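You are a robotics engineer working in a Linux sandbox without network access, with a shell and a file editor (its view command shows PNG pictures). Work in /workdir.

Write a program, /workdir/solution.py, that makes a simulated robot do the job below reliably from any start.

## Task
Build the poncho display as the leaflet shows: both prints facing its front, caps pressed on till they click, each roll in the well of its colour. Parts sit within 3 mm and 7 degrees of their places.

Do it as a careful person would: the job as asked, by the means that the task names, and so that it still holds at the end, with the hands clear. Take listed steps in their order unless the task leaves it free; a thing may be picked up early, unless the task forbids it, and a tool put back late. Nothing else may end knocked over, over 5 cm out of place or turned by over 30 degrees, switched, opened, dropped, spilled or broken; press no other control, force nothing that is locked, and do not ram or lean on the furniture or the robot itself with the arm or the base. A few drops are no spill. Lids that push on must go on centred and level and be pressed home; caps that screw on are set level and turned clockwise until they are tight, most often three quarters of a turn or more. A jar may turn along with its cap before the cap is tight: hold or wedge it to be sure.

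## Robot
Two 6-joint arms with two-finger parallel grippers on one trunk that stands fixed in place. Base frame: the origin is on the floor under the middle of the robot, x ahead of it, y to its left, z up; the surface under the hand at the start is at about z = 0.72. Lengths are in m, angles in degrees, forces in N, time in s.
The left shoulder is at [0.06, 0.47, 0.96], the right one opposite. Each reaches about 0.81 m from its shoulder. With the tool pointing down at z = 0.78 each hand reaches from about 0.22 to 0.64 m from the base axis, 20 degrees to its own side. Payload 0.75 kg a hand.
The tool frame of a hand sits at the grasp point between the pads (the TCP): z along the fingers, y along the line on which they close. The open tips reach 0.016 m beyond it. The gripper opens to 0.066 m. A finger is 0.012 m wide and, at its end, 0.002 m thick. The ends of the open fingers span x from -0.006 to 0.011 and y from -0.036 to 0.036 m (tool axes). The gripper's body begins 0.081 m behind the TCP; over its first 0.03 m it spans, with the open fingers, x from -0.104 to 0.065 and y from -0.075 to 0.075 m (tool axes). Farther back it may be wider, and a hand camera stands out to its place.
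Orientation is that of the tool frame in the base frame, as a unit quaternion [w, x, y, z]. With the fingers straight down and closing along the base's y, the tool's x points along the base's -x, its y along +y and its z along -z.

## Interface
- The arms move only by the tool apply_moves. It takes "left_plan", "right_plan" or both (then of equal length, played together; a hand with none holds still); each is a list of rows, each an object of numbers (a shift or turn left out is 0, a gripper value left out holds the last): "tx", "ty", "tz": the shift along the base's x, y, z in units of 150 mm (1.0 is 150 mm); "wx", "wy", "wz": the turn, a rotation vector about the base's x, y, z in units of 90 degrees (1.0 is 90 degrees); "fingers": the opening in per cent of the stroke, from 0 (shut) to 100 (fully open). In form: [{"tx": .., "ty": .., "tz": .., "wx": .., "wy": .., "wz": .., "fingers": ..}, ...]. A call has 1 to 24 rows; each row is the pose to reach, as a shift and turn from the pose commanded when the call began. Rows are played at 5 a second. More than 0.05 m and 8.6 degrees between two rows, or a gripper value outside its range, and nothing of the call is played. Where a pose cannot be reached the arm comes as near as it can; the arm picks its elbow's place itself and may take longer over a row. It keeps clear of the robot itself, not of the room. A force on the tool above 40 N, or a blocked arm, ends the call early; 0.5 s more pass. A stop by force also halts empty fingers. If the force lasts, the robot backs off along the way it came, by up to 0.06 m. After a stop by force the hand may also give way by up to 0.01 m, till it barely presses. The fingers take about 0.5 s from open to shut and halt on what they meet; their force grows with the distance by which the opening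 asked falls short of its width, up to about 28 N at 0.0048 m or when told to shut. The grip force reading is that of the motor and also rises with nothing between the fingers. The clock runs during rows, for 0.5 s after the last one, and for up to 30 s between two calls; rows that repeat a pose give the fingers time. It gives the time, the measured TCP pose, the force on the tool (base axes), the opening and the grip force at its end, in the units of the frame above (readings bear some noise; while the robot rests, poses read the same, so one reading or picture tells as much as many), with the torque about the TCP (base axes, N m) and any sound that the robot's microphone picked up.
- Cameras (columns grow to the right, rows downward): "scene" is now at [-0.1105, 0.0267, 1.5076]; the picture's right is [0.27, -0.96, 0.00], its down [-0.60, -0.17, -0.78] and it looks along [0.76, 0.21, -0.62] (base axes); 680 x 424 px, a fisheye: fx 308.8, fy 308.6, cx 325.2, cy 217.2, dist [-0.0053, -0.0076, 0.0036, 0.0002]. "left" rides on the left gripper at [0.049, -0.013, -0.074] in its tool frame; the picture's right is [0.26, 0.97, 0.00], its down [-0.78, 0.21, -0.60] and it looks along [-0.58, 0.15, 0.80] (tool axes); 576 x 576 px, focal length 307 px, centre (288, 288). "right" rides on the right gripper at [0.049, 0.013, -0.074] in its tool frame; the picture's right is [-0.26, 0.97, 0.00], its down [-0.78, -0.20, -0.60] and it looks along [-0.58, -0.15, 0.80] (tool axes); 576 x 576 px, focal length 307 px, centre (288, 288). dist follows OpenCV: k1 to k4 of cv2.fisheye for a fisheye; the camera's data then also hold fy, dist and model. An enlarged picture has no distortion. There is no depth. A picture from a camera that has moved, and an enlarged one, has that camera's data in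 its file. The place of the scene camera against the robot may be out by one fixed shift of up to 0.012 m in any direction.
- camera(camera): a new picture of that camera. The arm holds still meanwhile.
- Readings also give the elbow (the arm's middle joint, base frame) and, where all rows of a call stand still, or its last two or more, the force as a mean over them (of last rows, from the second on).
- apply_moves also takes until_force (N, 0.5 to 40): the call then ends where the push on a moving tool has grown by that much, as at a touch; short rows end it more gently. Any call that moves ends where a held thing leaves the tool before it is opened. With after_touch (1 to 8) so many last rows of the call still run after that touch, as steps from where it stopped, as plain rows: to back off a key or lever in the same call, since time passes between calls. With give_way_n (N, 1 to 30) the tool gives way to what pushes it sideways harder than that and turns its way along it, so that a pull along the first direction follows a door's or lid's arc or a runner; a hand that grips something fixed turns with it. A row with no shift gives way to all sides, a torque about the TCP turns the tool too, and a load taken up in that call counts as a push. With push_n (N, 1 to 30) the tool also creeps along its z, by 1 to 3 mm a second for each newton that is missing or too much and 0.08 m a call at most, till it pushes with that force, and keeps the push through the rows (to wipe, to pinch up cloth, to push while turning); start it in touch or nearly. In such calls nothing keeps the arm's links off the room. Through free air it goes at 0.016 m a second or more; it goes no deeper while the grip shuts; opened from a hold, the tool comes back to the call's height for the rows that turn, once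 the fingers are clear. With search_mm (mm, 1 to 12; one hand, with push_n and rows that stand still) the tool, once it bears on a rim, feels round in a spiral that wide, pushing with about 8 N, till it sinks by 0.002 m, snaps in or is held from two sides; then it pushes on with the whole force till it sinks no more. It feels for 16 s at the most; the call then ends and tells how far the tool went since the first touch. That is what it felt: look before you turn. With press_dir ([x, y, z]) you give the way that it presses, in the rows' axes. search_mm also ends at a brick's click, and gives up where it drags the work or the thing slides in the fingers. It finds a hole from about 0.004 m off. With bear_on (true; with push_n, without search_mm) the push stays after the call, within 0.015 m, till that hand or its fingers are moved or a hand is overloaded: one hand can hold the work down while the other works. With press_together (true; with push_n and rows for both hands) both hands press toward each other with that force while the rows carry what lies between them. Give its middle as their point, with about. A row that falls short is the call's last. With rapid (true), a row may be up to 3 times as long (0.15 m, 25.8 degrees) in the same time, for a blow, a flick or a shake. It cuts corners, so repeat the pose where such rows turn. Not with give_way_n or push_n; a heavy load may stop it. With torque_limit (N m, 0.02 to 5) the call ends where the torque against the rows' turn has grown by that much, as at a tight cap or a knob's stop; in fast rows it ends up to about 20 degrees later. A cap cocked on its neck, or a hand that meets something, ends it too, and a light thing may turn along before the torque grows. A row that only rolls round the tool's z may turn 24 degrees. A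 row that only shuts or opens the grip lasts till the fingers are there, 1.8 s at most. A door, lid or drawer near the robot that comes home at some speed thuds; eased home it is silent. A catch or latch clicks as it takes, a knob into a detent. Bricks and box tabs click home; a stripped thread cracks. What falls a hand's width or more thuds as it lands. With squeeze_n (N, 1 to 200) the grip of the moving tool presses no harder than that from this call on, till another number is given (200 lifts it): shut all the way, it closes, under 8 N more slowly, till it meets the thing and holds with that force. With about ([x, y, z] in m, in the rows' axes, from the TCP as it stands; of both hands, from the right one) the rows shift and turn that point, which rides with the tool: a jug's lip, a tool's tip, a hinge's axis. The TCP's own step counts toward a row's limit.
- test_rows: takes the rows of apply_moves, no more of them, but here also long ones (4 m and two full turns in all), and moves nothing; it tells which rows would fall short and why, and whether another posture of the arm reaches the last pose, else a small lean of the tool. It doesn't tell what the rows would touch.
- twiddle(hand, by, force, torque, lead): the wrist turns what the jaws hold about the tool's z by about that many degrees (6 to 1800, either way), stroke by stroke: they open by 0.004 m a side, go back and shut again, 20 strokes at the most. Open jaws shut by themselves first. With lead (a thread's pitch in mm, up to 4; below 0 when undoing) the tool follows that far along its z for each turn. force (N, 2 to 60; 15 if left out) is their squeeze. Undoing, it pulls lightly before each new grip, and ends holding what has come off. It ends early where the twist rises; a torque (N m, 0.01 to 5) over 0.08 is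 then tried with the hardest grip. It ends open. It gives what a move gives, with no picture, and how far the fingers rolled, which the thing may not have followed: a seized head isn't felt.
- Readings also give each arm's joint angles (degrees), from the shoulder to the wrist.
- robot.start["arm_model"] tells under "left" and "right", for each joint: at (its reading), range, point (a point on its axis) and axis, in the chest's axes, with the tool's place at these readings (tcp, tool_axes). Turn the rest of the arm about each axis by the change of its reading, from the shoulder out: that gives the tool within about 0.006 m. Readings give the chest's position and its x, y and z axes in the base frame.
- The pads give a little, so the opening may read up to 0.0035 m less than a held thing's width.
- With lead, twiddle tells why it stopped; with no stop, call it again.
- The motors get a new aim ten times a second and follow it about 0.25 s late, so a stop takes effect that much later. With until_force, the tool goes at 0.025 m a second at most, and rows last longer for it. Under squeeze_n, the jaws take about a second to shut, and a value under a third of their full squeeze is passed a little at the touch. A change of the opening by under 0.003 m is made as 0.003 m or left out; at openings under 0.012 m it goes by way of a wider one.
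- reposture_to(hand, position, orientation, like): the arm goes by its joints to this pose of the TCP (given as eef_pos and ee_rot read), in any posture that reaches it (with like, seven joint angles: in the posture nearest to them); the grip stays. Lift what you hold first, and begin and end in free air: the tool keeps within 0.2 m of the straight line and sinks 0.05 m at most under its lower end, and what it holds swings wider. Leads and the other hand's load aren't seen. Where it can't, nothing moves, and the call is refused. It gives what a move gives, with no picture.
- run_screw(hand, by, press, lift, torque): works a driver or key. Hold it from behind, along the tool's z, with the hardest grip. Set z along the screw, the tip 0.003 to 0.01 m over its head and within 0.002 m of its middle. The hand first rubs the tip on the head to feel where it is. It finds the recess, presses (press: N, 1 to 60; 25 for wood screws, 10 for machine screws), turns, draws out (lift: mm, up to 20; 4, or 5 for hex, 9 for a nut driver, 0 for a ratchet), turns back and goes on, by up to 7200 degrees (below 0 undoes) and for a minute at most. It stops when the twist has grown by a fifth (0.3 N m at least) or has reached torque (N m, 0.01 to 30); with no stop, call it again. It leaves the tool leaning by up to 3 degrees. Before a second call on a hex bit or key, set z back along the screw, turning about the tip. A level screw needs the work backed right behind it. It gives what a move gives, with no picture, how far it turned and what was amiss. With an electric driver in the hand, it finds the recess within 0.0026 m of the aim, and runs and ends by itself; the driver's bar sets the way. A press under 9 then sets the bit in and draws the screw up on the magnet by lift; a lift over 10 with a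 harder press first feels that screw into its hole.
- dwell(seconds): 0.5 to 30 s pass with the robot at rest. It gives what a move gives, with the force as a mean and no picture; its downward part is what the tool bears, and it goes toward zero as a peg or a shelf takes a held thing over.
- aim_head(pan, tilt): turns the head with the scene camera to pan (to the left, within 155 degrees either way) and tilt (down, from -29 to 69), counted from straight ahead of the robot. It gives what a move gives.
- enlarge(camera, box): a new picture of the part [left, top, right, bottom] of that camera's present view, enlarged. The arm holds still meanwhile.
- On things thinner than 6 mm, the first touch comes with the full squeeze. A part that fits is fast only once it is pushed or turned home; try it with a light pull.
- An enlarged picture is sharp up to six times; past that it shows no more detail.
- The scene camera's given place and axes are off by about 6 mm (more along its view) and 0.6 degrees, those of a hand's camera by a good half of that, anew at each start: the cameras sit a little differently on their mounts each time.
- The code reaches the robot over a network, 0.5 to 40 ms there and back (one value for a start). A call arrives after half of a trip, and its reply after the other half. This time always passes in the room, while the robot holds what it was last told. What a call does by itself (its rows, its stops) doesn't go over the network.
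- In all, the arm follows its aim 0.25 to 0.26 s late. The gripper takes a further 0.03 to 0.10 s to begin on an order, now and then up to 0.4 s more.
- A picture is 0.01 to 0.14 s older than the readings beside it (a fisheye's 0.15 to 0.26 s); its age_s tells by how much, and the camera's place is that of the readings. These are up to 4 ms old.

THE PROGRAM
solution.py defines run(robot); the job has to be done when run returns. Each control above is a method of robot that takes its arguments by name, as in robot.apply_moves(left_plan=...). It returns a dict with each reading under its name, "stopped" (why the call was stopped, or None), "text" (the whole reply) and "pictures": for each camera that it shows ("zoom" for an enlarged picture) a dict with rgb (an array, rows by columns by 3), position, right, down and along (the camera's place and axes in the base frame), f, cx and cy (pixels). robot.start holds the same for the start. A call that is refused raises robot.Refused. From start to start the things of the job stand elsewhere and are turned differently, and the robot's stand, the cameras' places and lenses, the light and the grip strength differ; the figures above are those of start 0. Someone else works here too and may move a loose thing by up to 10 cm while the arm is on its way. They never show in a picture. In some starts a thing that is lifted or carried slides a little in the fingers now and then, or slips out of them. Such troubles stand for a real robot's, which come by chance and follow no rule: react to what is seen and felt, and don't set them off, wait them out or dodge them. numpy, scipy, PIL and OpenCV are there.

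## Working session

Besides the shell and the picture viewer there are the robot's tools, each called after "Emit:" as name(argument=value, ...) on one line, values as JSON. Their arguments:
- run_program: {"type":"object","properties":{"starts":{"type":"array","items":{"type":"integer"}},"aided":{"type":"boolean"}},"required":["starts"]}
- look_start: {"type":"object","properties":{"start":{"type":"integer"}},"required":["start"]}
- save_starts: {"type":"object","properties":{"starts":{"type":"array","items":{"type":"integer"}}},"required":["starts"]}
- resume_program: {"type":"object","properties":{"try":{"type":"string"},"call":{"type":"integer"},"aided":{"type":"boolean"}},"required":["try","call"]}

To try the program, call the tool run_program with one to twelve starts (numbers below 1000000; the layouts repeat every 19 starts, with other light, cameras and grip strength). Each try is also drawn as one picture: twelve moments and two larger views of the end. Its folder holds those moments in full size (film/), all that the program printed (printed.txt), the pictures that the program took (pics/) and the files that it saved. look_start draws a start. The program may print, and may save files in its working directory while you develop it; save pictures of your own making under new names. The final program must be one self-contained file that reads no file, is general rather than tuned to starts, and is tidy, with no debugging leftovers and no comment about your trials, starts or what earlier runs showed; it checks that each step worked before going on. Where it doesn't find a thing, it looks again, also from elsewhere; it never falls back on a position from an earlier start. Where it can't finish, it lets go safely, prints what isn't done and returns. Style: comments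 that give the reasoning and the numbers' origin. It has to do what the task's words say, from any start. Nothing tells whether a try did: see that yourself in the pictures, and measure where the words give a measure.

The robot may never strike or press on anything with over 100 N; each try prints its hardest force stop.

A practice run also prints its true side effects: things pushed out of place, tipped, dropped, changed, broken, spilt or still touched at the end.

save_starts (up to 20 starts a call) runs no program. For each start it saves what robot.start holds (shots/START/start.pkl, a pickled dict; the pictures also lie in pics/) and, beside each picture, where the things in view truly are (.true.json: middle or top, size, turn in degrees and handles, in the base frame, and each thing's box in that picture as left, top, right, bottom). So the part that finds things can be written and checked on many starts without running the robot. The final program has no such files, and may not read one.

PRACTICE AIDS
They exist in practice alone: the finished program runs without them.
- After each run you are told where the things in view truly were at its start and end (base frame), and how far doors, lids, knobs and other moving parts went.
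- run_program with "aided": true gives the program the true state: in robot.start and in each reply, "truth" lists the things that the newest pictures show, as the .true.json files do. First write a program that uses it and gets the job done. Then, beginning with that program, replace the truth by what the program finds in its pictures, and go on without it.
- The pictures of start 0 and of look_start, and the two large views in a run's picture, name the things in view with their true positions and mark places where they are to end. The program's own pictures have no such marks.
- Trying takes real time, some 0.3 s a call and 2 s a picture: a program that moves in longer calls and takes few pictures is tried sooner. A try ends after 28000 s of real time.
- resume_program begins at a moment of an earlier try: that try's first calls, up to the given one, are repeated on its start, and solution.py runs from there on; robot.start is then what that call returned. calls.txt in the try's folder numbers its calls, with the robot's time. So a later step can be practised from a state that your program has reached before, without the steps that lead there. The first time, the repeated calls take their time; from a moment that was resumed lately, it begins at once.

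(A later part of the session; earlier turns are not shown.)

```bash
cd /workdir; cat src/g_plan.py; cat src/j_job.py
```

```text
# -------------------------------------------------------------------------------- planning

BACK = 0.05     # from this far back along the fingers a part is looked at and approached
FAR = 0.03      # gaps beyond this do not matter
FINGER_SKIN = FINGER.skin(0.012)
HOUSING_SKIN = np.vstack([solid.skin(step) for solid, step in zip(HOUSING, (0.016, 0.016, 0.018, 0.035))])
FOREARM_AXIS = lattice([0], [0], np.linspace(0.05, 0.3, 7))


def gaps(frames, points, obstacles):
    """The least gap between points that ride on each of some frames and (solid, bonus) obstacles."""
    result = np.full(len(frames), FAR)
    hull = lattice(*np.c_[points.min(0), points.max(0)])
    boxes = carry(frames, hull)
    low, high = boxes.min(1) - FAR, boxes.max(1) + FAR
    points = np.c_[points, np.ones(len(points))].T.astype(np.float32)
    for solid, bonus in obstacles:
        near = np.flatnonzero((result > -0.004) & (low < solid.corners.max(0)).all(1)
                              & (high > solid.corners.min(0)).all(1))
        for some in np.array_split(near, len(near) // 300 + 1):
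            planes = np.swapaxes(solid.planes @ frames[some], 0, 1).astype(np.float32)
            gap = (planes.reshape(-1, 4) @ points).reshape(len(planes), len(some), points.shape[1]).max(0).min(1)
            result[some] = np.minimum(result[some], gap + bonus)
    return result


def hand_gaps(tools, opening, obstacles):
    finger = FINGER_SKIN + (0, opening / 2, 0)
    return np.minimum(gaps(tools, np.vstack([finger, finger * (1, -1, 1)]), obstacles),
                      gaps(tools, HOUSING_SKIN, obstacles))


def arm_gaps(hand, joints, opening, obstacles, load=None):
    frames = links(hand, joints)
    forearm = gaps(frames[3], FOREARM_AXIS, [(solid, bonus - 0.04) for solid, bonus in obstacles])
    result = np.minimum(hand_gaps(frames[5], opening, obstacles), forearm)
    return result if load is None else np.minimum(result, gaps(frames[5], load, obstacles))


def beyond(value, limit, scale):
    return np.maximum((value - limit) / scale, 0) ** 2


def strain(joints, span):
    """How ill a posture serves: stretched, near a joint's stop, or with a straight wrist."""
    slack = np.minimum(joints - LOWEST, HIGHEST - joints)
    bend, slack = joints[..., 4], np.minimum(np.delete(slack, 4, -1).min(-1), HIGHEST[4] - joints[..., 4])
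    cost = (beyond(span, 0.54, 0.03) + beyond(-bend, -35 * DEG, 12 * DEG)
            + beyond(-slack, -22 * DEG, 12 * DEG) + beyond(-slack, -7 * DEG, 1 * DEG))
    return np.where((span < 0.594) & (bend > 14 * DEG) & (slack > 3 * DEG), cost, np.inf)


def tightness(gap):
    return np.where(gap > 0.003, beyond(-gap, -0.014, 0.005), np.inf)


def post_grips():
    # Low grips give the foot less lever against the fingers. On a post that lies flat the
    # fingertips stay clear of the board only if they stop 11 mm short.
    return [(shift(z=height) @ attitude(heading, lean, rolled) @ shift(z=-short),
             8 * (height - 0.05) + 0.2 * rolled + 200 * short)
            for height in (0.05, 0.07, 0.09, 0.11, 0.13, 0.145) for heading in (0, 90, 180, 270)
            for lean, short in ((25, 0), (37, 0), (49, 0), (60, 0), (72, 0), (49, 0.0145), (60, 0.0125), (74, 0.011))
            for rolled in (False, True)]


def roll_grips():
    # The highest grip is partly on the rounded top. A roll that lies flat needs the short ones.
    return [(shift(z=height) @ attitude(0, lean, rolled) @ shift(z=-short), cost + 0.2 * rolled + 200 * short)
            for height, cost in ((0.062, 0), (0.075, 0.15), (0.087, 1)) for rolled in (False, True)
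            for lean, short in [(each, 0) for each in (0, 15, 28, 40, 52, 64, 76)] + [(52, 0.005), (70, 0.004)]]


def cap_grips():
    # The last 16 mm of the pads lie on the cap's short wall, the fingertips 2.5 mm over its foot.
    return [(shift(z=0.0025 + 0.008 * np.cos(lean * DEG) + 0.0085 * np.sin(lean * DEG))
             @ attitude(0, lean, rolled) @ shift(-0.0025, 0, 0.008 - TIP), (lean / 25) ** 2 + 0.2 * rolled)
            for lean in (0, 10, 20, 30, 40, 50) for rolled in (False, True)]


def plate_grips(height, places):
    # Off its middle a plate's weight twists it in the fingers.
    return [(shift(x, 0, height) @ attitude(heading, lean), (x / 0.06) ** 2 + (lean / 70) ** 2)
            for x in places for heading in (0, 180) for lean in np.arange(-66, 67, 11)]


def usable(shape, grips):
    """The grips (tool poses in the part's frame) that keep the gripper's body off the part."""
    tools, costs = (np.array(column) for column in zip(*grips))
    clear = gaps(tools, HOUSING_SKIN, [(solid, 0) for solid in shape.solids]) > 0.008
    return tools[clear], costs[clear]


GRIPS = {shape: usable(shape, grips) for shape, grips in (
    (POST, post_grips()), (ROLL, roll_grips()), (CAP, cap_grips()),
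    (SIGN, plate_grips(0.120, np.linspace(-0.09, 0.09, 9))), (STRIP, plate_grips(0.033, np.linspace(-0.08, 0.08, 7))))}
SKINS = {shape: np.vstack([solid.skin(0.012) for solid in shape.solids]) for shape in GRIPS}
PLINTH_SKIN = PLINTH.solids[0].skin(0.015)
# Here both shoulders are 0.6 m away, which leaves a hand free to lean any way it has to.
HANDY = np.array([0.43, 0.0])
ALL_ROUND = turn_z(np.arange(0, 360, 15))


def remoteness(place):
    """The cost of a place of the plinth, on the scale of strain()."""
    return np.sum(((place[:2, 3] - HANDY) / (0.05, 0.07)) ** 2)


@dataclass
class Berth:
    """Where a part is taken from or left: poses of which any will do, each with a cost."""
    seats: np.ndarray
    clear: float                    # the height of the part's origin at which it is free
    costs: np.ndarray = 0.0
    kind: str = 'home'              # or 'rest', to let go of it, or 'shift', to slide the grip

    def __post_init__(self):
        self.costs = self.costs + np.zeros(len(self.seats))

    def lifted(self):
        return shift(z=np.maximum(self.clear - self.seats[:, 2, 3], 0)) @ self.seats


@dataclass
class Leg:
    """One carry: which arm takes a part by which grip, and where to."""
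    cost: float
    arm: Arm = None
    grip: np.ndarray = None
    berth: Berth = None
    last_arm: Arm = None            # the one that brings it to its goal in the end
    next_grip: np.ndarray = None


class Planner:
    def __init__(self, scene):
        self.scene = scene

    def things(self, but=None):
        """All that stands up from the table, as (solid, bonus) pairs; a bonus is added to the gap."""
        scene, board = self.scene, self.scene.deck()
        middle = shift(*board[:3, 3]) @ turn_z(wrapped(yaw_of(board) - 90, 180))
        # The leaflet leans backward on the table behind the board.
        leaflet = Solid.around([(x, y, z) for x, z in ((0.215, 0), (0.26, 0.27), (0.5, 0.27), (0.5, 0))
                                for y in both(0.3)]).at(middle)
        return [(solid, 0.003 * (part is scene.plinth)) for part in scene.parts if part.known and part is not but
                for solid in part.solids()] + [(solid, 0) for solid in TRUNK + scene.fixtures() + [leaflet]]

    def obstacles(self, arm=None, but=None):
        """Also the floors, and what is in one arm's way of the other."""
        floors = [block(both(1), both(1), (0.5, TABLE_TOP)), BOARD.solids[0].at(self.scene.deck())]
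        # Heights are known so well that a floor may be passed closely: its gap counts 9 mm more,
        # but never more than fourfold, which keeps a real gap.
        result = [(floor, 0.009) for floor in floors] + [(Solid(f.corners, 4 * f.planes), 0) for f in floors]
        others = [solid for other in self.scene.arms if arm and other is not arm for solid in other.solids()]
        return result + self.things(but) + [(solid, 0) for solid in others]

    def costs(self, arm, part, berth, grips):
        """For each seat and grip, the cost of standing there, backing off and lifting the part."""
        seated = berth.seats[:, None] @ grips
        stages = np.stack([seated, seated @ shift(z=-BACK), berth.lifted()[:, None] @ grips])
        joints, span = joints_for(arm.hand, stages)
        cost = strain(joints, span).max(0)
        cost[(np.abs(joints[1:] - joints[0]) > 50 * DEG).any((0, -1))] = np.inf
        obstacles, gap = self.obstacles(but=part), np.full(cost.shape, FAR)
        for stage in joints:
            open_ = np.isfinite(cost) & (gap > 0.003)
            if open_.any():
                gap[open_] = np.minimum(gap[open_], arm_gaps(arm.hand, stage[open_], part.shape.opening, obstacles))
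        return cost + tightness(gap) + berth.costs[:, None]

    def spots(self, part, turns):
        """Free places on the board for a part that has one of these turns, the handiest for both arms first."""
        board, seats = self.scene.deck(), on_floor(part.shape, turns)
        places = carry(board, lattice(np.arange(-0.39, 0.391, 0.015), np.arange(-0.15, 0.151, 0.015), [0]))
        places = shift(*places[np.argsort(np.hypot(places[:, 0] - 0.06, np.abs(places[:, 1]) + 0.47))].T)
        things, skin, taken, found = self.things(but=part), SKINS[part.shape], [], []
        for place in places[gaps(places @ seats[0], skin, things) > 0.018]:
            if len(found) < 5 and all(apart(place, other)[0] > 0.05 for other in taken):
                free = (place @ seats)[gaps(place @ seats, skin, things) > 0.017]
                taken.append(place)
                found.append(Berth(free, free[0, 2, 3] + 0.025, kind='rest'))
        return found

    def rests(self, part):
        """Where a part can wait for another grip. A well keeps a post from falling over."""
        if part.shape is POST:
            top = self.scene.plinth.world()
            return [Berth(top @ shift(*well) @ ALL_ROUND, top[2, 3] + 0.015, kind='rest') for well in WELLS[1:5]]
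        return self.spots(part, ALL_ROUND)

    def shifts(self, part):
        """Where a plate can stand on its edge, loose between the jaws, while the hand moves along it."""
        board = self.scene.deck()
        places = shift(*carry(board, lattice(np.arange(-0.36, 0.361, 0.06), np.arange(-0.15, 0.151, 0.05), [0])).T)
        seats = (places[:, None] @ turn_z(np.arange(0, 360, 30))).reshape(-1, 4, 4)
        feet = carry(inverse(board) @ seats, part.shape.solids[0].corners)
        seats = seats[(np.abs(feet[..., :2]) < (0.41, 0.16)).all((1, 2))]
        seats = seats[gaps(seats, SKINS[part.shape], self.things(but=part)) > 0.015]
        return Berth(seats[::len(seats) // 60 + 1], BOARD_TOP + 0.03, kind='shift')

    def origin(self, part):
        """The berth that a part lies in now; it is lifted until it is clear of all around it."""
        frame, lifts = part.world(), np.arange(0.03, 0.2, 0.005)
        clear = gaps(shift(z=lifts) @ frame, SKINS[part.shape], self.obstacles(but=part)) > 0.011
        return Berth(frame @ (ALL_ROUND if part.shape.outline else np.eye(4)[None]),
                     frame[2, 3] + lifts[clear.argmax()])

    def plinth_places(self):
        """Places, square with the board, to which the plinth can be slid; the handiest first."""
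        scene, now, board = self.scene, self.scene.plinth.world(), self.scene.deck()
        upright = shift(z=now[2, 3] - BOARD_TOP) @ turn_z(180 * round((yaw_of(now) - yaw_of(board)) / 180))
        offsets = lattice(np.arange(-0.15, 0.151, 0.005), np.arange(-0.095, 0.096, 0.005), [0])
        places, given = board @ shift(*offsets.T) @ upright, []
        loose = [solid for part in scene.parts[1:] if part.known and part.parent is None for solid in part.solids()]
        obstacles = [(solid, 0) for solid in loose + scene.fixtures()]
        margin = min(gaps(now[None], PLINTH_SKIN, obstacles)[0], 0.006) - 0.002
        for place in sorted(places[gaps(places, PLINTH_SKIN, obstacles) > 0.013], key=remoteness):
            if (all(apart(place, other)[0] > 0.012 for other in given)
                    and gaps(between(now, place, np.linspace(0, 1, 12)), PLINTH_SKIN, obstacles).min() > margin):
                given.append(place)
                yield place

    def hook(self, arm, well, goal, shared):
        """The cost and the turn of the tool with which shut fingers best follow a well to the goal."""
        plinth, leans = self.scene.plinth, np.array(list(itertools.product(range(0, 360, 15), (10, 22, 34, 44), (0, 1))))
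        # The pads' middle crosses the rim in the well's middle, with the tips 13 mm below it.
        hooks = attitude(*leans.T) @ shift(-0.0025, 0, 0.013 / np.cos(leans[:, 1] * DEG) - TIP)
        # Where both hands pull, each keeps to its own half of the plinth.
        other_half = [block((0, -3 * well[0, 3]), both(0.3), (0, 0.4))] * shared
        worst, frames = np.zeros(len(hooks)), between(plinth.world(), goal, np.linspace(0, 1, 5))
        with self.scene.belief.supposing():
            for plinth.local in frames:
                obstacles = self.obstacles(but=plinth) + [(solid.at(plinth.local), 0.006) for solid in other_half]
                for back in (0, BACK):
                    joints, span = joints_for(arm.hand, shift(*(plinth.local @ well)[:3, 3]) @ hooks @ shift(z=-back))
                    cost = strain(joints, span)
                    open_ = np.isfinite(cost + worst)
                    if open_.any():
                        cost[open_] += tightness(arm_gaps(arm.hand, joints[open_], 0, obstacles))
                    worst = np.maximum(worst, cost)
        costs = worst + (leans[:, 1] / 30) ** 2 + 0.2 * leans[:, 2]
        return costs.min(), hooks[costs.argmin()]

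    def hooks(self, goal):
        """How far toward a goal the plinth can be drawn in one go, and the well and hook of each hand."""
        (left, right), now = self.scene.arms, self.scene.plinth.world()
        wells = sorted((shift(x, y) for x, y, _ in WELLS), key=lambda well: -(now @ well)[1, 3])

        def best(choices, end, shared):
            hooks = [(*self.hook(arm, wells[k], end, shared), arm, wells[k]) for arm, k in choices]
            cost, hook, arm, well = hooks[np.argmin([each[0] + rank for rank, each in enumerate(hooks)])]
            return {arm: (well, hook)} if np.isfinite(cost) else {}

        for end in (goal, between(now, goal, 0.5)):
            hooks = best([(left, 0), (left, 1)], end, True) | best([(right, 5), (right, 4)], end, True)
            if len(hooks) == 2:
                return end, hooks
        # One hand alone cannot steer it, so it only brings it 5 cm toward the other's reach.
        end = between(now, goal, min(1, 0.05 / apart(now, goal)[0]))
        hooks = best([(right, 2), (left, 3), (right, 3), (left, 2)], end, False)
        if not hooks:
            raise Trouble('no hand reaches the plinth')
        return end, hooks

    def leg(self, part, goal, holder=None):
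        """The first carry of the best way to bring a part to its goal."""
        scene, (grips, liking) = self.scene, GRIPS[part.shape]
        origin, takes, leaves, best = self.origin(part), [], [], Leg(np.inf)
        for arm in scene.arms:
            if holder is None:
< truncated lines 274-279 >
...((arm, grips[np.isfinite(cost)], cost[np.isfinite(cost)]))
        takes = [(arm, *[column[np.isfinite(columns[1])] for column in columns])
                 for arm, *columns in takes if np.isfinite(columns[1]).any()]
        for arm, firsts, cost, actual in takes:
            cost = cost + self.costs(arm, part, goal, firsts).min(0)
            if cost.min() < best.cost:
                best = Leg(cost.min(), arm, actual[cost.argmin()], goal, arm)
        # A second grip takes time and is a risk of its own: it has to save this much strain.
        extra = 4.0
        if best.cost < extra + min(cost.min(initial=np.inf) for _, _, cost in leaves):
            return best
        for berth in [self.shifts(part)] if part.shape in (SIGN, STRIP) else self.rests(part):
            onward = [(other, seconds, self.costs(other, part, berth, seconds) + cost)
                      for other, seconds, cost in leaves if len(seconds) and len(berth.seats)]
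            for arm, firsts, cost, actual in takes if onward else []:
                there = self.costs(arm, part, berth, firsts) + cost
                for other, seconds, table in onward:
                    if berth.kind == 'shift':
                        total = there[:, :, None] + table[:, None] + self.slide_costs(arm, other, berth, firsts, seconds)
                        seat, first, second = np.unravel_index(total.argmin(), total.shape)
                        total = total[seat, first, second]
                    else:
                        total = there.min(1) + (table.min() if part.shape.outline else table.min(1))
                        seat = total.argmin()
                        total, first, second = total[seat], there[seat].argmin(), table[seat].argmin()
                    if total + extra < best.cost:
                        seats = berth.seats if part.shape.outline else berth.seats[[seat]]
                        best = Leg(total + extra, arm, actual[first], Berth(seats, berth.clear, kind=berth.kind),
                                   other, seconds[second])
        return best

    @staticmethod
    def slide_costs(arm, other, berth, firsts, seconds):
        """A grip slides along a plate only if it stays the same hand's and the wrist need not flip."""
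        before, after = (joints_for(arm.hand, berth.seats[:, None] @ grips)[0] for grips in (firsts, seconds))
        same_side = (arm is other) & (firsts[:, None, 1, 1] * seconds[:, 1, 1] > 0)
        travel = np.abs(before[:, :, None] - after[:, None]).max(-1)
        return np.where(same_side & (travel < 120 * DEG), travel, np.inf)

    def route(self, arm, goal, opening, part=None):
        """A joint path to a goal, by way of raised and drawn-in poses where things are in the way."""
        hand, ends = arm.hand, np.array([arm.joints.true(), goal])
        load = None if part is None else carry(part.local, SKINS[part.shape])
        obstacles, nodes = self.obstacles(arm, part), [*ends, PARKED]
        for tool in tool_at(hand, ends):
            inward = unit((shoulder(hand) - tool[:3, 3]) * (1, 1, 0))
            moves = [rise * np.array([0, 0, 1]) + pull * inward for rise in (0.04, 0.1, 0.17, 0.25) for pull in (0, 0.07, 0.16)]
            joints, span = joints_for(hand, shift(*np.transpose(moves)) @ tool)
            nodes += list(joints[np.isfinite(strain(joints, span))])
        for end in ends:
            nodes += [np.r_[end[0], np.radians([lift, 105]), wrist]
                      for lift in (-30, -10) for wrist in (end[3:], ends.mean(0)[3:], (0, 95 * DEG, end[5]))]
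        nodes = np.array(nodes)
        room = arm_gaps(hand, nodes, opening, obstacles, load)
        # The arm strays up to a centimetre from its path; its ends may lie closer than that.
        for margin in (0.022, 0.014, 0.008):
            keep = (room >= margin) | (np.arange(len(nodes)) < 2)
            points, checked = nodes[keep], set()
            lengths = np.abs((points[:, None] - points) * (2, 2, 1.5, 1, 1, 0.8)).max(-1) + 0.15
            while True:
                distances, previous = dijkstra(lengths, indices=1, return_predecessors=True)
                if np.isinf(distances[0]):
                    break
                chain = [0]
                while chain[-1] != 1:
                    chain.append(previous[chain[-1]])
                unchecked = [pair for pair in itertools.pairwise(chain) if pair not in checked]
                if not unchecked:
                    return points[chain[1:]]
                a, b = unchecked[0]
                samples = resampled(hand, points[[a, b]], lambda total: np.linspace(0, total, int(3 * total) + 3))
                tools = tool_at(hand, samples)[:, :3, 3]
                need = np.min([np.full(len(samples), margin)] + [
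                    gap - 0.002 + 0.15 * np.linalg.norm(tools - tool[:3, 3], axis=1)
                    for gap, tool in zip(room[:2], tool_at(hand, ends))], 0)
                if (arm_gaps(hand, samples, opening, obstacles, load) >= need).all():
                    checked.add((a, b))
                else:
                    lengths[a, b] = lengths[b, a] = 0
        raise Trouble(f'the {hand} arm has no free way')


# --------------------------------------------------------------------------------- the job

# Seats in the plinth's frame; the grooves face each other. PEG is a cap's seat in a post's frame.
POST_SEATS = [shift(*socket) @ turn_z(180 * k) for k, socket in enumerate(SOCKETS)]
SIGN_SEAT = shift(y=SOCKETS[0][1], z=SOCKETS[0][2] + GROOVE_FLOOR)
STRIP_SEAT, ROLL_SEATS = shift(*SLOT), [shift(*well) for well in WELLS]
PEG = shift(PEG_X, 0, POST_HIGH)


class Job(Fitter):
    """The leaflet's steps. Each starts from how things are, so that it can simply be tried again."""

    def __init__(self, robot):
        super().__init__(robot)
        self.seats = {}             # of the parts that are in place, in the plinth's frame
        self.slides, self.rolls = 0, []

    def nearest(self, parts, place):
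        """Of two parts that are alike, the one to use for a place."""
        return min((part for part in parts if part not in self.seats), key=lambda part: (
            not self.holder(part), not part.known, np.linalg.norm(part.world()[:3, 3] - place)))

    def sits(self, part, seat, above=0.003):
        """The task's 3 mm and 7 degrees. Sideways a hole leaves less, but a picture may be 2 mm off."""
        error = inverse(self.scene.plinth.world() @ seat) @ part.world()
        middle = np.array([[0, 0, part.shape.high / 2]])
        x, y, z = (carry(error, middle) - middle)[0]
        angle = tilt_of(error) if part.shape.outline else apart(AS_IT_IS, error)[1] / DEG
        return part.known and not self.holder(part) and -0.005 < z < above and np.hypot(x, y) < 0.005 and angle < 7

    def accept(self, part, seat):
        plinth = self.scene.plinth
        if not self.sits(part, seat):
            raise Trouble(f'the {part.name} does not sit right')
        if part.parent is None:
            part.put(part.world(), WOBBLED, plinth)
        self.seats[part] = seat

    def posts_in_order(self):
        return sorted(self.scene.posts, key=lambda post: self.seats[post][0, 3])

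    def read_wells(self):
        self.require(self.scene.plinth)
        for arm in self.scene.arms:
            self.park(arm)
        self.rolls = self.scene.well_colours()

    def burden(self, place):
        """How hard the work is with the plinth in some place.

        The strip counts on its own: it has to be taken from beside the sign, and its slot may be far off."""
        scene, cost = self.scene, remoteness(place) + (wrapped(yaw_of(place) - 90, 180) / 10) ** 2
        if scene.strip in self.seats or not scene.strip.known:
            return cost
        with scene.belief.supposing():
            scene.plinth.local = place
            for part, seat in zip([scene.sign, *scene.posts, *scene.caps], [SIGN_SEAT, *POST_SEATS, *POST_SEATS @ PEG]):
                part.put(place @ seat, WOBBLED)
            return cost + min(self.planner.leg(scene.strip, self.berth_in_plinth(scene.strip, STRIP_SEAT)).cost, 50)

    def place_plinth(self):
        """Brings the plinth within easy reach. Each further slide has to bring more than the one before."""
        while self.slides < 5:
            least, goal = self.burden(self.scene.plinth.world()) - 0.4 * (1 + self.slides), None
            for place in itertools.islice(self.planner.plinth_places(), 40):
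                if remoteness(place) < least and (burden := self.burden(place)) < least:
                    least, goal = burden, place
            if goal is None:
                break
            self.slides += 1
            self.slide_plinth(goal)

    def berth_in_plinth(self, part, seat):
        rim = self.scene.plinth.world() @ shift(z=-seat[2, 3]) @ seat
        return berth_in_hole(part, rim, -seat[2, 3], ALL_ROUND if part.shape.outline else AS_IT_IS[None])

    def fit_into_plinth(self, part, seat):
        plinth = self.scene.plinth
        if not self.sits(part, seat):
            chosen = self.bring(part, self.berth_in_plinth(part, seat))
            rim = shift(*seat[:2, 3]) @ turn_z(yaw_of(inverse(plinth.world()) @ chosen) if part.shape.outline
                                               else yaw_of(seat))
            self.tuck_in(part, lambda: plinth.world() @ rim, -seat[2, 3], [plinth])
            self.let_go(part, plinth.world() @ shift(z=seat[2, 3]) @ rim, plinth)
        self.accept(part, seat)

    def fit_post(self, socket):
        seat = POST_SEATS[socket]
        self.fit_into_plinth(self.nearest(self.scene.posts, (self.scene.plinth.world() @ seat)[:3, 3]), seat)

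    def fit_sign(self):
        sign, plinth, posts, depth = self.scene.sign, self.scene.plinth, self.posts_in_order(), POST_HIGH - GROOVE_FLOOR

        def rim():
            tops = np.array([carry(post.world(), np.array([[0, 0, POST_HIGH]]))[0] for post in posts])
            return shift(*tops.mean(0)) @ turn_z(np.degrees(np.arctan2(*(tops[1] - tops[0])[1::-1])))

        if not self.sits(sign, SIGN_SEAT):
            self.bring(sign, berth_in_hole(sign, rim(), depth, AS_IT_IS[None]))
            self.tuck_in(sign, rim, depth, posts)
            self.let_go(sign, plinth.world() @ SIGN_SEAT, plinth)
        self.accept(sign, SIGN_SEAT)

    def fit_cap(self, socket):
        plinth, post = self.scene.plinth, self.posts_in_order()[socket]
        top = post.world() @ PEG
        cap = self.nearest(self.scene.caps, top[:3, 3])

        def on_peg():
            return self.sits(cap, inverse(plinth.world()) @ post.world() @ PEG, above=0.006)

        if not on_peg():
            seat = self.bring(cap, Berth(top @ ALL_ROUND, top[2, 3] + PEG_HIGH + 0.014))
            self.forget_sounds()
            self.set_on_peg(cap, post, PEG @ inverse(top) @ seat)
        if not on_peg():
            raise Trouble('the cap does not sit on the peg')
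        self.press_on(cap)
        if not self.has_clicked():
            cap.lose()
            raise Trouble('the cap does not click')
        self.forget_sounds()
        cap.put(post.world() @ PEG, WOBBLED, post)
        self.seats[cap] = self.seats[post] @ PEG

    def fit_strip(self):
        self.fit_into_plinth(self.scene.strip, STRIP_SEAT)

    def fit_roll(self, well):
        self.fit_into_plinth(self.rolls[well], ROLL_SEATS[well])

    def order_of_wells(self):
        """Each hand fills its wells toward its own side, so that no roll stands in its way."""
        def rank(well):
            roll, seat = self.rolls[well], ROLL_SEATS[well]
            arm = self.planner.leg(roll, self.berth_in_plinth(roll, seat)).last_arm if roll.known else None
            side = SIDE[arm.hand] if arm else 1
            return side, side * (self.scene.plinth.world() @ seat)[1, 3]

        return sorted(range(len(WELLS)), key=rank)

    def stages(self):
        """Lists of tasks; those of one list may be done in any order, but all before the next list."""
        yield [(self.survey,)]
        yield [(self.read_wells,)]
        yield [(self.calibrate, arm) for arm in self.scene.arms]
        yield [(self.place_plinth,)]
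        # Posts and caps lie to the right; their far places are filled first.
        order = 1 if self.scene.plinth.world()[1, 0] < 0 else -1
        yield [(self.fit_post, socket) for socket in range(2)[::order]]
        yield [(self.fit_sign,)]
        yield [(self.fit_cap, socket) for socket in range(2)[::order]]
        yield [(self.fit_strip,)]
        yield [(self.place_plinth,)]
        yield [(self.fit_roll, well) for well in self.order_of_wells()]

    def free_hands(self, but=()):
        for part in map(self.held_by, self.scene.arms):
            if part and part.shape not in but:
                self.put_down(part)

    def attempt(self, task, *arguments):
        """Tries a task up to six times, each time after a look at how things are now."""
        for tries in range(6):
            try:
                if self.scene.stands:
                    self.audit()
                if tries in (2, 4):
                    # A new grip may do better; a plate, though, would fall over when let go.
                    self.free_hands(but=PLATES)
                task(*arguments)
                return True
            except (Trouble, ValueError, self.scene.robot.Refused) as trouble:
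                print(f'{task.__name__}: {trouble}')
                self.back_out()
        return False

    def withdraw(self):
        self.free_hands()
        for arm in self.scene.arms:
            self.park(arm)

    def inspect(self):
        """Looks at the finished display, as far as the head sees it."""
        view = self.scene.view(np.vstack([part.corners() for part in (self.scene.plinth, *self.seats)]))
        self.locate([self.scene.plinth], [view])
        for part, seat in list(self.seats.items()):
            if self.sight(part, [view], WOBBLED) < 0 and self.sight(part, doubt=WOBBLED) < 0 or not self.sits(part, seat):
                del self.seats[part]

    def work_through(self, stage):
        """A task that fails gets a second turn after the others, which may have made room for it."""
        for _ in range(2):
            pending = []
            for task in stage:
                if not self.attempt(*task):
                    pending.append(task)
                    if not self.scene.stands or not self.attempt(self.withdraw):
                        return False
            stage = pending
        return not stage

    def build(self):
        for stage in self.stages():
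            if not self.work_through(stage):
                break
        if self.scene.stands and self.attempt(self.withdraw):
            self.attempt(self.inspect)
        undone = [part.name for part in self.scene.parts[1:] if part not in self.seats]
        print('Not in place: ' + ', '.join(undone) if undone else 'The display is built.')


def run(robot):
    Job(robot).build()
```

```bash
cd /workdir; cat src/h_handling.py
```

```text
# -------------------------------------------------------------------------------- handling

# In the tool's frame: the jaws centre and align a part, but not along their pads, where it may
# also creep or slide later on.
GRIPPED = spread((2.5, 0.8, 2.5), (1.2, 3, 1.2))
CREPT = 0.1 * GRIPPED
SLID = spread((7, 0.4, 7), (0.5, 8, 0.5))
# In the base's axes: since it was last seen a part may have been nudged over the board, or have
# wobbled in its hole; one that has just been let go may have stopped short of its seat.
NUDGED = spread((2, 2, 0), (0, 0, 1.5))
WOBBLED = spread(0.2, 0.5)
LEFT_ALONE = spread((1.5, 1.5, 5), (1.5, 1.5, 2.5))
NEARBY = lattice(both(0.02), both(0.02), both(0.012))


def is_between(arm, part):
    """Whether the jaws' opening fits a part; the pads give by up to 3.5 mm."""
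    return -0.0035 < arm.width - part.shape.width < 0.003


def seen_from(local, doubt):
    """A covariance given in the tool's frame, in that of a held part."""
    into = adjoint(inverse(local))
    return into @ doubt @ into.T


class Handler:
    """Finds the parts, learns the arms' errors, and takes, carries and leaves parts."""

    def __init__(self, robot):
        self.scene = Scene(robot)
        self.planner = Planner(self.scene)

    def held_by(self, arm):
        return next((part for part in self.scene.parts if part.parent is arm.tool), None)

    def holder(self, part):
        return next((arm for arm in self.scene.arms if part.parent is arm.tool), None)

    def travel(self, arm, joints, opening=None, alone=True):
        """Takes an arm through free air, as a rule with the other one out of the way."""
        for other in self.scene.arms:
            if other is not arm and alone:
                self.park(other)
        arm.follow(self.planner.route(arm, joints, max(arm.width, opening or 0), self.held_by(arm)), opening=opening)

    def park(self, arm):
        if np.abs(arm.joints.true() - PARKED).max() > 8 * DEG:
            self.travel(arm, PARKED, alone=False)

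    # Keeping track of the parts

    def survey(self):
        """Finds the board, and the parts in their stands."""
        scene = self.scene
        for arm in scene.arms:
            arm.reset(PARKED)
        for pan in (0, 10, -10):
            scene.aim_head(pan)
            if scene.find(scene.board, scene.overview(TABLE), ways_to_stand(BOARD), STANDING,
                          lambda points: np.hypot(points[:, 0] - 0.45, points[:, 1]) < 0.25):
                break
        else:
            raise Trouble('the board is not in view')
        for _ in range(2):
            missing = [part for part in scene.parts if not part.known]
            wide = missing and scene.overview(scene.board.corners())
            for part in missing:
                scene.find(part, wide, ways_to_stand(part.shape), STANDING, scene.over(scene.board, 0.01))
        board = inverse(scene.deck())
        scene.stands = [solid.at(board @ part.world()) for part in scene.parts if part.known
                        for solid in part.shape.stand]

    def views_of(self, arm, places):
        """Close views of some places, from a hand and from the head."""
        points = (places[:, None] + NEARBY).reshape(-1, 3)
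        return [self.scene.view(points, arm), self.scene.view(points)]

    def sight(self, part, views=None, doubt=NUDGED):
        """Measures a part that stands free; gives the evidence that it is still there."""
        views = views or [self.scene.view((part.corners()[:, None] + NEARBY).reshape(-1, 3))]
        return self.scene.confirm(views, part, [(AS_IT_IS, in_axes_of(part.world(), k * doubt)) for k in (1, 16)])

    def check(self, part, views=None, doubt=NUDGED):
        if self.sight(part, views, doubt) < 0:
            part.lose()
            raise Trouble(f'the {part.name} is not where it should be')

    def audit(self):
        """Looks over all loose things, which someone may have moved, and searches for lost ones."""
        scene = self.scene
        things, wide = [scene.board] + scene.parts, scene.view(TABLE)
        for part in things:
            if part.known and part.parent is None:
                found = scene.fit(wide, part)
                # So wide a view shows fewer of a part's edges.
                if tells(found, part) and found.share < 0.8 * part.shape.sure and self.sight(part) < 0:
                    part.lose()
        for part in things:
            if not part.known:
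                for arm in scene.arms:
                    self.park(arm)
                # It may only have been hidden, or have been pushed a little.
                part.put(part.world(), in_axes_of(part.world(), LEFT_ALONE))
                if self.sight(part) < 12:
                    scene.find_anyhow(part, scene.overview(TABLE))

    def viewpoints(self, arm, aim):
        """Postures, well clear of everything, in which a hand's camera looks down at a point."""
        turns = np.array([attitude(-SIDE[arm.hand] * heading, lean, rolled) for heading in range(-40, 141, 20)
                          for lean in (-15, 5, 25, 45, 65) for rolled in (False, True)])
        eyes = turns @ arm.eye.local
        # The aim lies a little above the picture's middle, where the fingers don't hide it.
        sights = unit(eyes[:, :3, 2] - 0.25 * eyes[:, :3, 1])
        tools = np.vstack([shift(*(aim - away * sights - eyes[:, :3, 3]).T) @ turns for away in (0.24, 0.31)])
        joints, span = joints_for(arm.hand, tools)
        joints = joints[(strain(joints, span) < 1.5) & (np.tile(sights[:, 2], 2) < -0.55) & (tools[:, 2, 3] > 0.9)]
        # Before it is calibrated, a tool may be 3 cm from where it is believed to be.
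        obstacles = [(solid, bonus - 0.02) for solid, bonus in self.planner.obstacles()]
        return joints[arm_gaps(arm.hand, joints, STROKE, obstacles) > 0.009]

    def require(self, part):
        """Where the head has not found a part, the hands look behind whatever may hide it."""
        scene = self.scene
        for ahead, aside, arm in itertools.product((0.08, -0.12), (0.06, 0.28), scene.arms):
            if not part.known:
                aim = (scene.board.world()[0, 3] + ahead, aside * SIDE[arm.hand], BOARD_TOP + 0.03)
                joints = self.viewpoints(arm, aim)
                if len(joints):
                    self.travel(arm, joints[(tool_at(arm.hand, joints) @ arm.eye.local)[:, 2, 3].argmax()])
                    scene.find_anyhow(part, scene.overview(TABLE, arm), arm)
        if not part.known:
            raise Trouble(f'the {part.name} is nowhere to be seen')

    def calibrate(self, arm):
        """Learns an arm's joint offsets from four views of the plinth, in postures far apart."""
        scene, plinth, seen = self.scene, self.scene.plinth, []
        self.require(plinth)
        joints = self.viewpoints(arm, plinth.world()[:3, 3] + (0, 0.05 * SIDE[arm.hand], 0))
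        for _ in range(min(7, len(joints))):
            novelty = np.min([np.linalg.norm(np.minimum(np.abs(joints - other), 1.0), axis=1) for other in seen]
                             or [np.zeros(len(joints))], 0)
            best = np.argmax(novelty - 0.25 * np.abs(joints - arm.joints.true()).max(1))
            self.travel(arm, joints[best])
            # Had the plinth been moved meanwhile, that would pass for an error of the arm.
            view = scene.view(plinth.corners(), arm)
            self.check(plinth, doubt=0.01 * NUDGED)
            if scene.observe(view, plinth) > 0:
                seen.append(joints[best])
            if len(seen) == 4:
                return
            joints = np.delete(joints, best, 0)
        if len(seen) < 3:
            raise Trouble(f'the {arm.hand} camera does not find the plinth')

    def locate(self, targets, views):
        """Measures the plinth, or parts that sit in it; the head decides where close views fail."""
        plinth = self.scene.plinth
        evidence = [self.sight(target, views, 0.05 * NUDGED if target is plinth else WOBBLED) for target in targets]
        if min(evidence, default=1) <= 0:
            self.check(plinth)

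    # Holding a part

    def take(self, arm, part, grip):
        """Looks at a part from close by, grips it and lifts it; False if it lies otherwise than planned."""
        shape, planned = part.shape, part.world() @ grip
        self.travel(arm, arm.joints_for(planned @ shift(z=-BACK)), shape.opening)
        views = self.views_of(arm, part.corners())
        self.check(part, views, NUDGED + WOBBLED)
        self.scene.pick_twin(views, part)
        target, resting = part.world() @ grip, part.world()
        distance, angle = apart(planned, target)
        if distance > 0.008 or angle > 6 * DEG:
            return False
        arm.glide([target @ shift(z=-0.6 * BACK), target])
        self.shut_on(arm, part, resting)
        self.lift(part)
        return True

    def shut_on(self, arm, part, frame):
        """Grips a part, which from then on rides on the tool, centred between the jaws."""
        arm.grip(0)
        if not is_between(arm, part):
            part.lose()
            raise Trouble(f'the jaws shut to {arm.width / MM:.0f} mm on the {part.name}')
        local = inverse(arm.tool.world()) @ frame
        middle = inverse(local)[:3, 3] * ((1, 0, 1) if part.shape in PLATES else (0, 0, 1))
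        local = shift(y=-carry(local, middle[None])[0, 1]) @ local
        part.put(arm.tool.world() @ local, seen_from(local, GRIPPED), arm.tool)

    def move_part(self, part, frames, speed=0.3, free=True):
        self.holder(part).glide(frames @ inverse(part.local), speed, free=free)

    def lift(self, part):
        frame = part.world()
        self.move_part(part, [shift(z=self.planner.origin(part).clear - frame[2, 3]) @ frame], 0.25, free=False)

    def measure(self, part, targets=(), places=()):
        """Measures a held part anew, as it may have slid, and in the same views what it goes into."""
        arm, local = self.holder(part), part.local
        if not is_between(arm, part):
            part.lose()
            raise Trouble(f'the {part.name} has left the fingers')
        views = self.views_of(arm, np.vstack([part.corners(), *places]))
        guesses = [(AS_IT_IS, seen_from(local, doubt)) for doubt in (CREPT, SLID)]
        if self.scene.confirm(views, part, guesses, hasty=False) < 0:
            # It may have swung about the line between the pads.
            swung = turn_y(np.arange(-160, 181, 20)) @ local
            self.scene.confirm(views, part, [(inverse(local) @ each, seen_from(each, SLID)) for each in swung], False)
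        self.locate(targets, views)

    def carry_to(self, part, berth):
        """Carries a part to above the seat of a berth that suits its grip best; gives that seat or None."""
        arm, grip = self.holder(part), inverse(part.local)
        costs = self.planner.costs(arm, part, berth, grip[None])[:, 0]
        if np.isinf(costs.min(initial=np.inf)):
            return None
        self.travel(arm, arm.joints_for(berth.lifted()[costs.argmin()] @ grip))
        return berth.seats[costs.argmin()]

    def lower(self, part, seat):
        """Stands a held part down on the board or in a well."""
        plinth = self.scene.plinth
        self.measure(part, [plinth] if self.scene.over(plinth, 0)(seat[None, :3, 3]) else [], [seat[:3, 3]])
        self.move_part(part, [shift(z=0.008) @ seat, shift(z=-0.002) @ seat], 0.2, free=False)

    def let_go(self, part, seat, parent=None):
        """Opens the jaws, draws the hand back along the fingers and looks whether the part stays."""
        arm = self.holder(part)
        part.put(seat, in_axes_of(seat, LEFT_ALONE), parent)
        arm.grip(part.shape.opening)
        arm.glide([arm.tool.world() @ shift(z=-BACK)], free=False)
        views = self.views_of(arm, part.corners())
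        self.locate([parent] if parent else [], views)
        self.check(part, views, WOBBLED + 0.1 * NUDGED)
        self.scene.pick_twin(views, part)

    def put_down(self, part):
        """Frees a hand: the part is stood upright if that can be done, or else left as it is held."""
        as_held = ALL_ROUND @ pose(part.world()[:3, :3], np.zeros(3))
        for berth in self.planner.rests(part) + self.planner.spots(part, as_held):
            seat = self.carry_to(part, berth)
            if seat is not None:
                self.lower(part, seat)
                return self.let_go(part, seat)
        raise Trouble(f'there is no room to put down the {part.name}')

    def slide_grip(self, part, grip):
        """Moves the jaws along a plate that stands on its edge; ajar, they keep it from falling."""
        arm, frame = self.holder(part), part.world()
        arm.grip(part.shape.width + 0.005)
        arm.glide([frame @ grip], 0.35, free=False)
        self.shut_on(arm, part, frame)
        self.lift(part)

    def bring(self, part, goal):
        """Brings a part to above a goal by as many grips as that takes, and gives the seat to use."""
        self.require(part)
        for _ in range(8):
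            leg = self.planner.leg(part, goal, self.holder(part))
            if np.isinf(leg.cost):
                raise Trouble(f'no hand can bring the {part.name} to its place')
            if not self.holder(part):
                if not self.take(leg.arm, part, leg.grip):
                    continue
                self.measure(part)
            seat = self.carry_to(part, leg.berth)
            if seat is None:
                continue
            if leg.berth is goal:
                return seat
            self.lower(part, seat)
            if leg.berth.kind == 'shift':
                self.slide_grip(part, leg.next_grip)
                self.measure(part)
            else:
                self.let_go(part, seat)
        raise Trouble(f'no grip on the {part.name} serves')

    def back_out(self):
        """After a trouble: lifts what is still held, and draws empty hands out of tight places."""
        for arm in self.scene.arms:
            part = self.held_by(arm)
            if part and not is_between(arm, part):
                part.lose()
            with suppress(Trouble, self.scene.robot.Refused):
                if self.held_by(arm):
                    self.lift(part)
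                elif np.abs(arm.joints.true() - PARKED).max() > 8 * DEG:
                    arm.grip(arm.width + 0.012)
                    arm.glide([arm.tool.world() @ shift(z=-0.7 * BACK)], 0.3, free=False)

    # Moving the plinth

    def slide_plinth(self, goal):
        """Draws the plinth over the board with fingertips in its wells; it is too heavy to lift."""
        plinth, (goal, hooks), tools = self.scene.plinth, self.planner.hooks(goal), {}
        for arm, (well, hook) in hooks.items():
            self.travel(arm, arm.joints_for(shift(*(plinth.world() @ well)[:3, 3]) @ hook @ shift(z=-BACK)), 0,
                        alone=not tools)
            around = carry(plinth.world() @ well, lattice(both(0.06), both(0.06), [0]))
            self.locate([plinth], self.views_of(arm, around))
            tools[arm] = shift(*(plinth.world() @ well)[:3, 3]) @ hook
            arm.glide([tools[arm]], 0.3)
        # The fingers have play in the wells, so a first pull ends up to a centimetre short.
        for _ in range(2):
            way = max(apart(plinth.world() @ well, goal @ well)[0] for well, _ in hooks.values())
            if way > 0.008:
                tools = self.pull(tools, {arm: well for arm, (well, _) in hooks.items()}, goal, way)
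        for arm in hooks:
            out = arm.tool.world() @ shift(z=-0.035)
            arm.glide([out, shift(z=0.03) @ out], 0.3, free=False)
        self.check(plinth)

    def pull(self, tools, wells, goal, way):
        """The hands advance by turns, a centimetre at a time, and pull harder while they lag."""
        plinth, forces = self.scene.plinth, dict.fromkeys(wells, np.zeros(3))
        start, share, lags = plinth.world(), 0.0, dict.fromkeys(wells, 0.0)
        for _ in range(int(way / 0.01) + 8):
            share = min(1.0, share + 0.01 / way * (max(lags.values()) < 0.012))
            frame = between(start, goal, share)
            plinth.put(frame, in_axes_of(frame, spread((9, 9, 0.3), (0.2, 0.2, 3.5))))
            aims = {arm: shift(*((frame - start) @ well)[:3, 3]) @ tools[arm] for arm, well in wells.items()}
            for arm in wells:
                lags[arm], forces[arm] = arm.haul(aims[arm], forces[arm])
            if share == 1 and max(lags.values()) < 0.003:
                break
        for arm in wells:
            arm.run([arm.joints.true()] * 2)
        self.check(plinth)
        return {arm: shift(*(arm.tool.world() - aims[arm])[:2, 3]) @ aims[arm] for arm in wells}
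```

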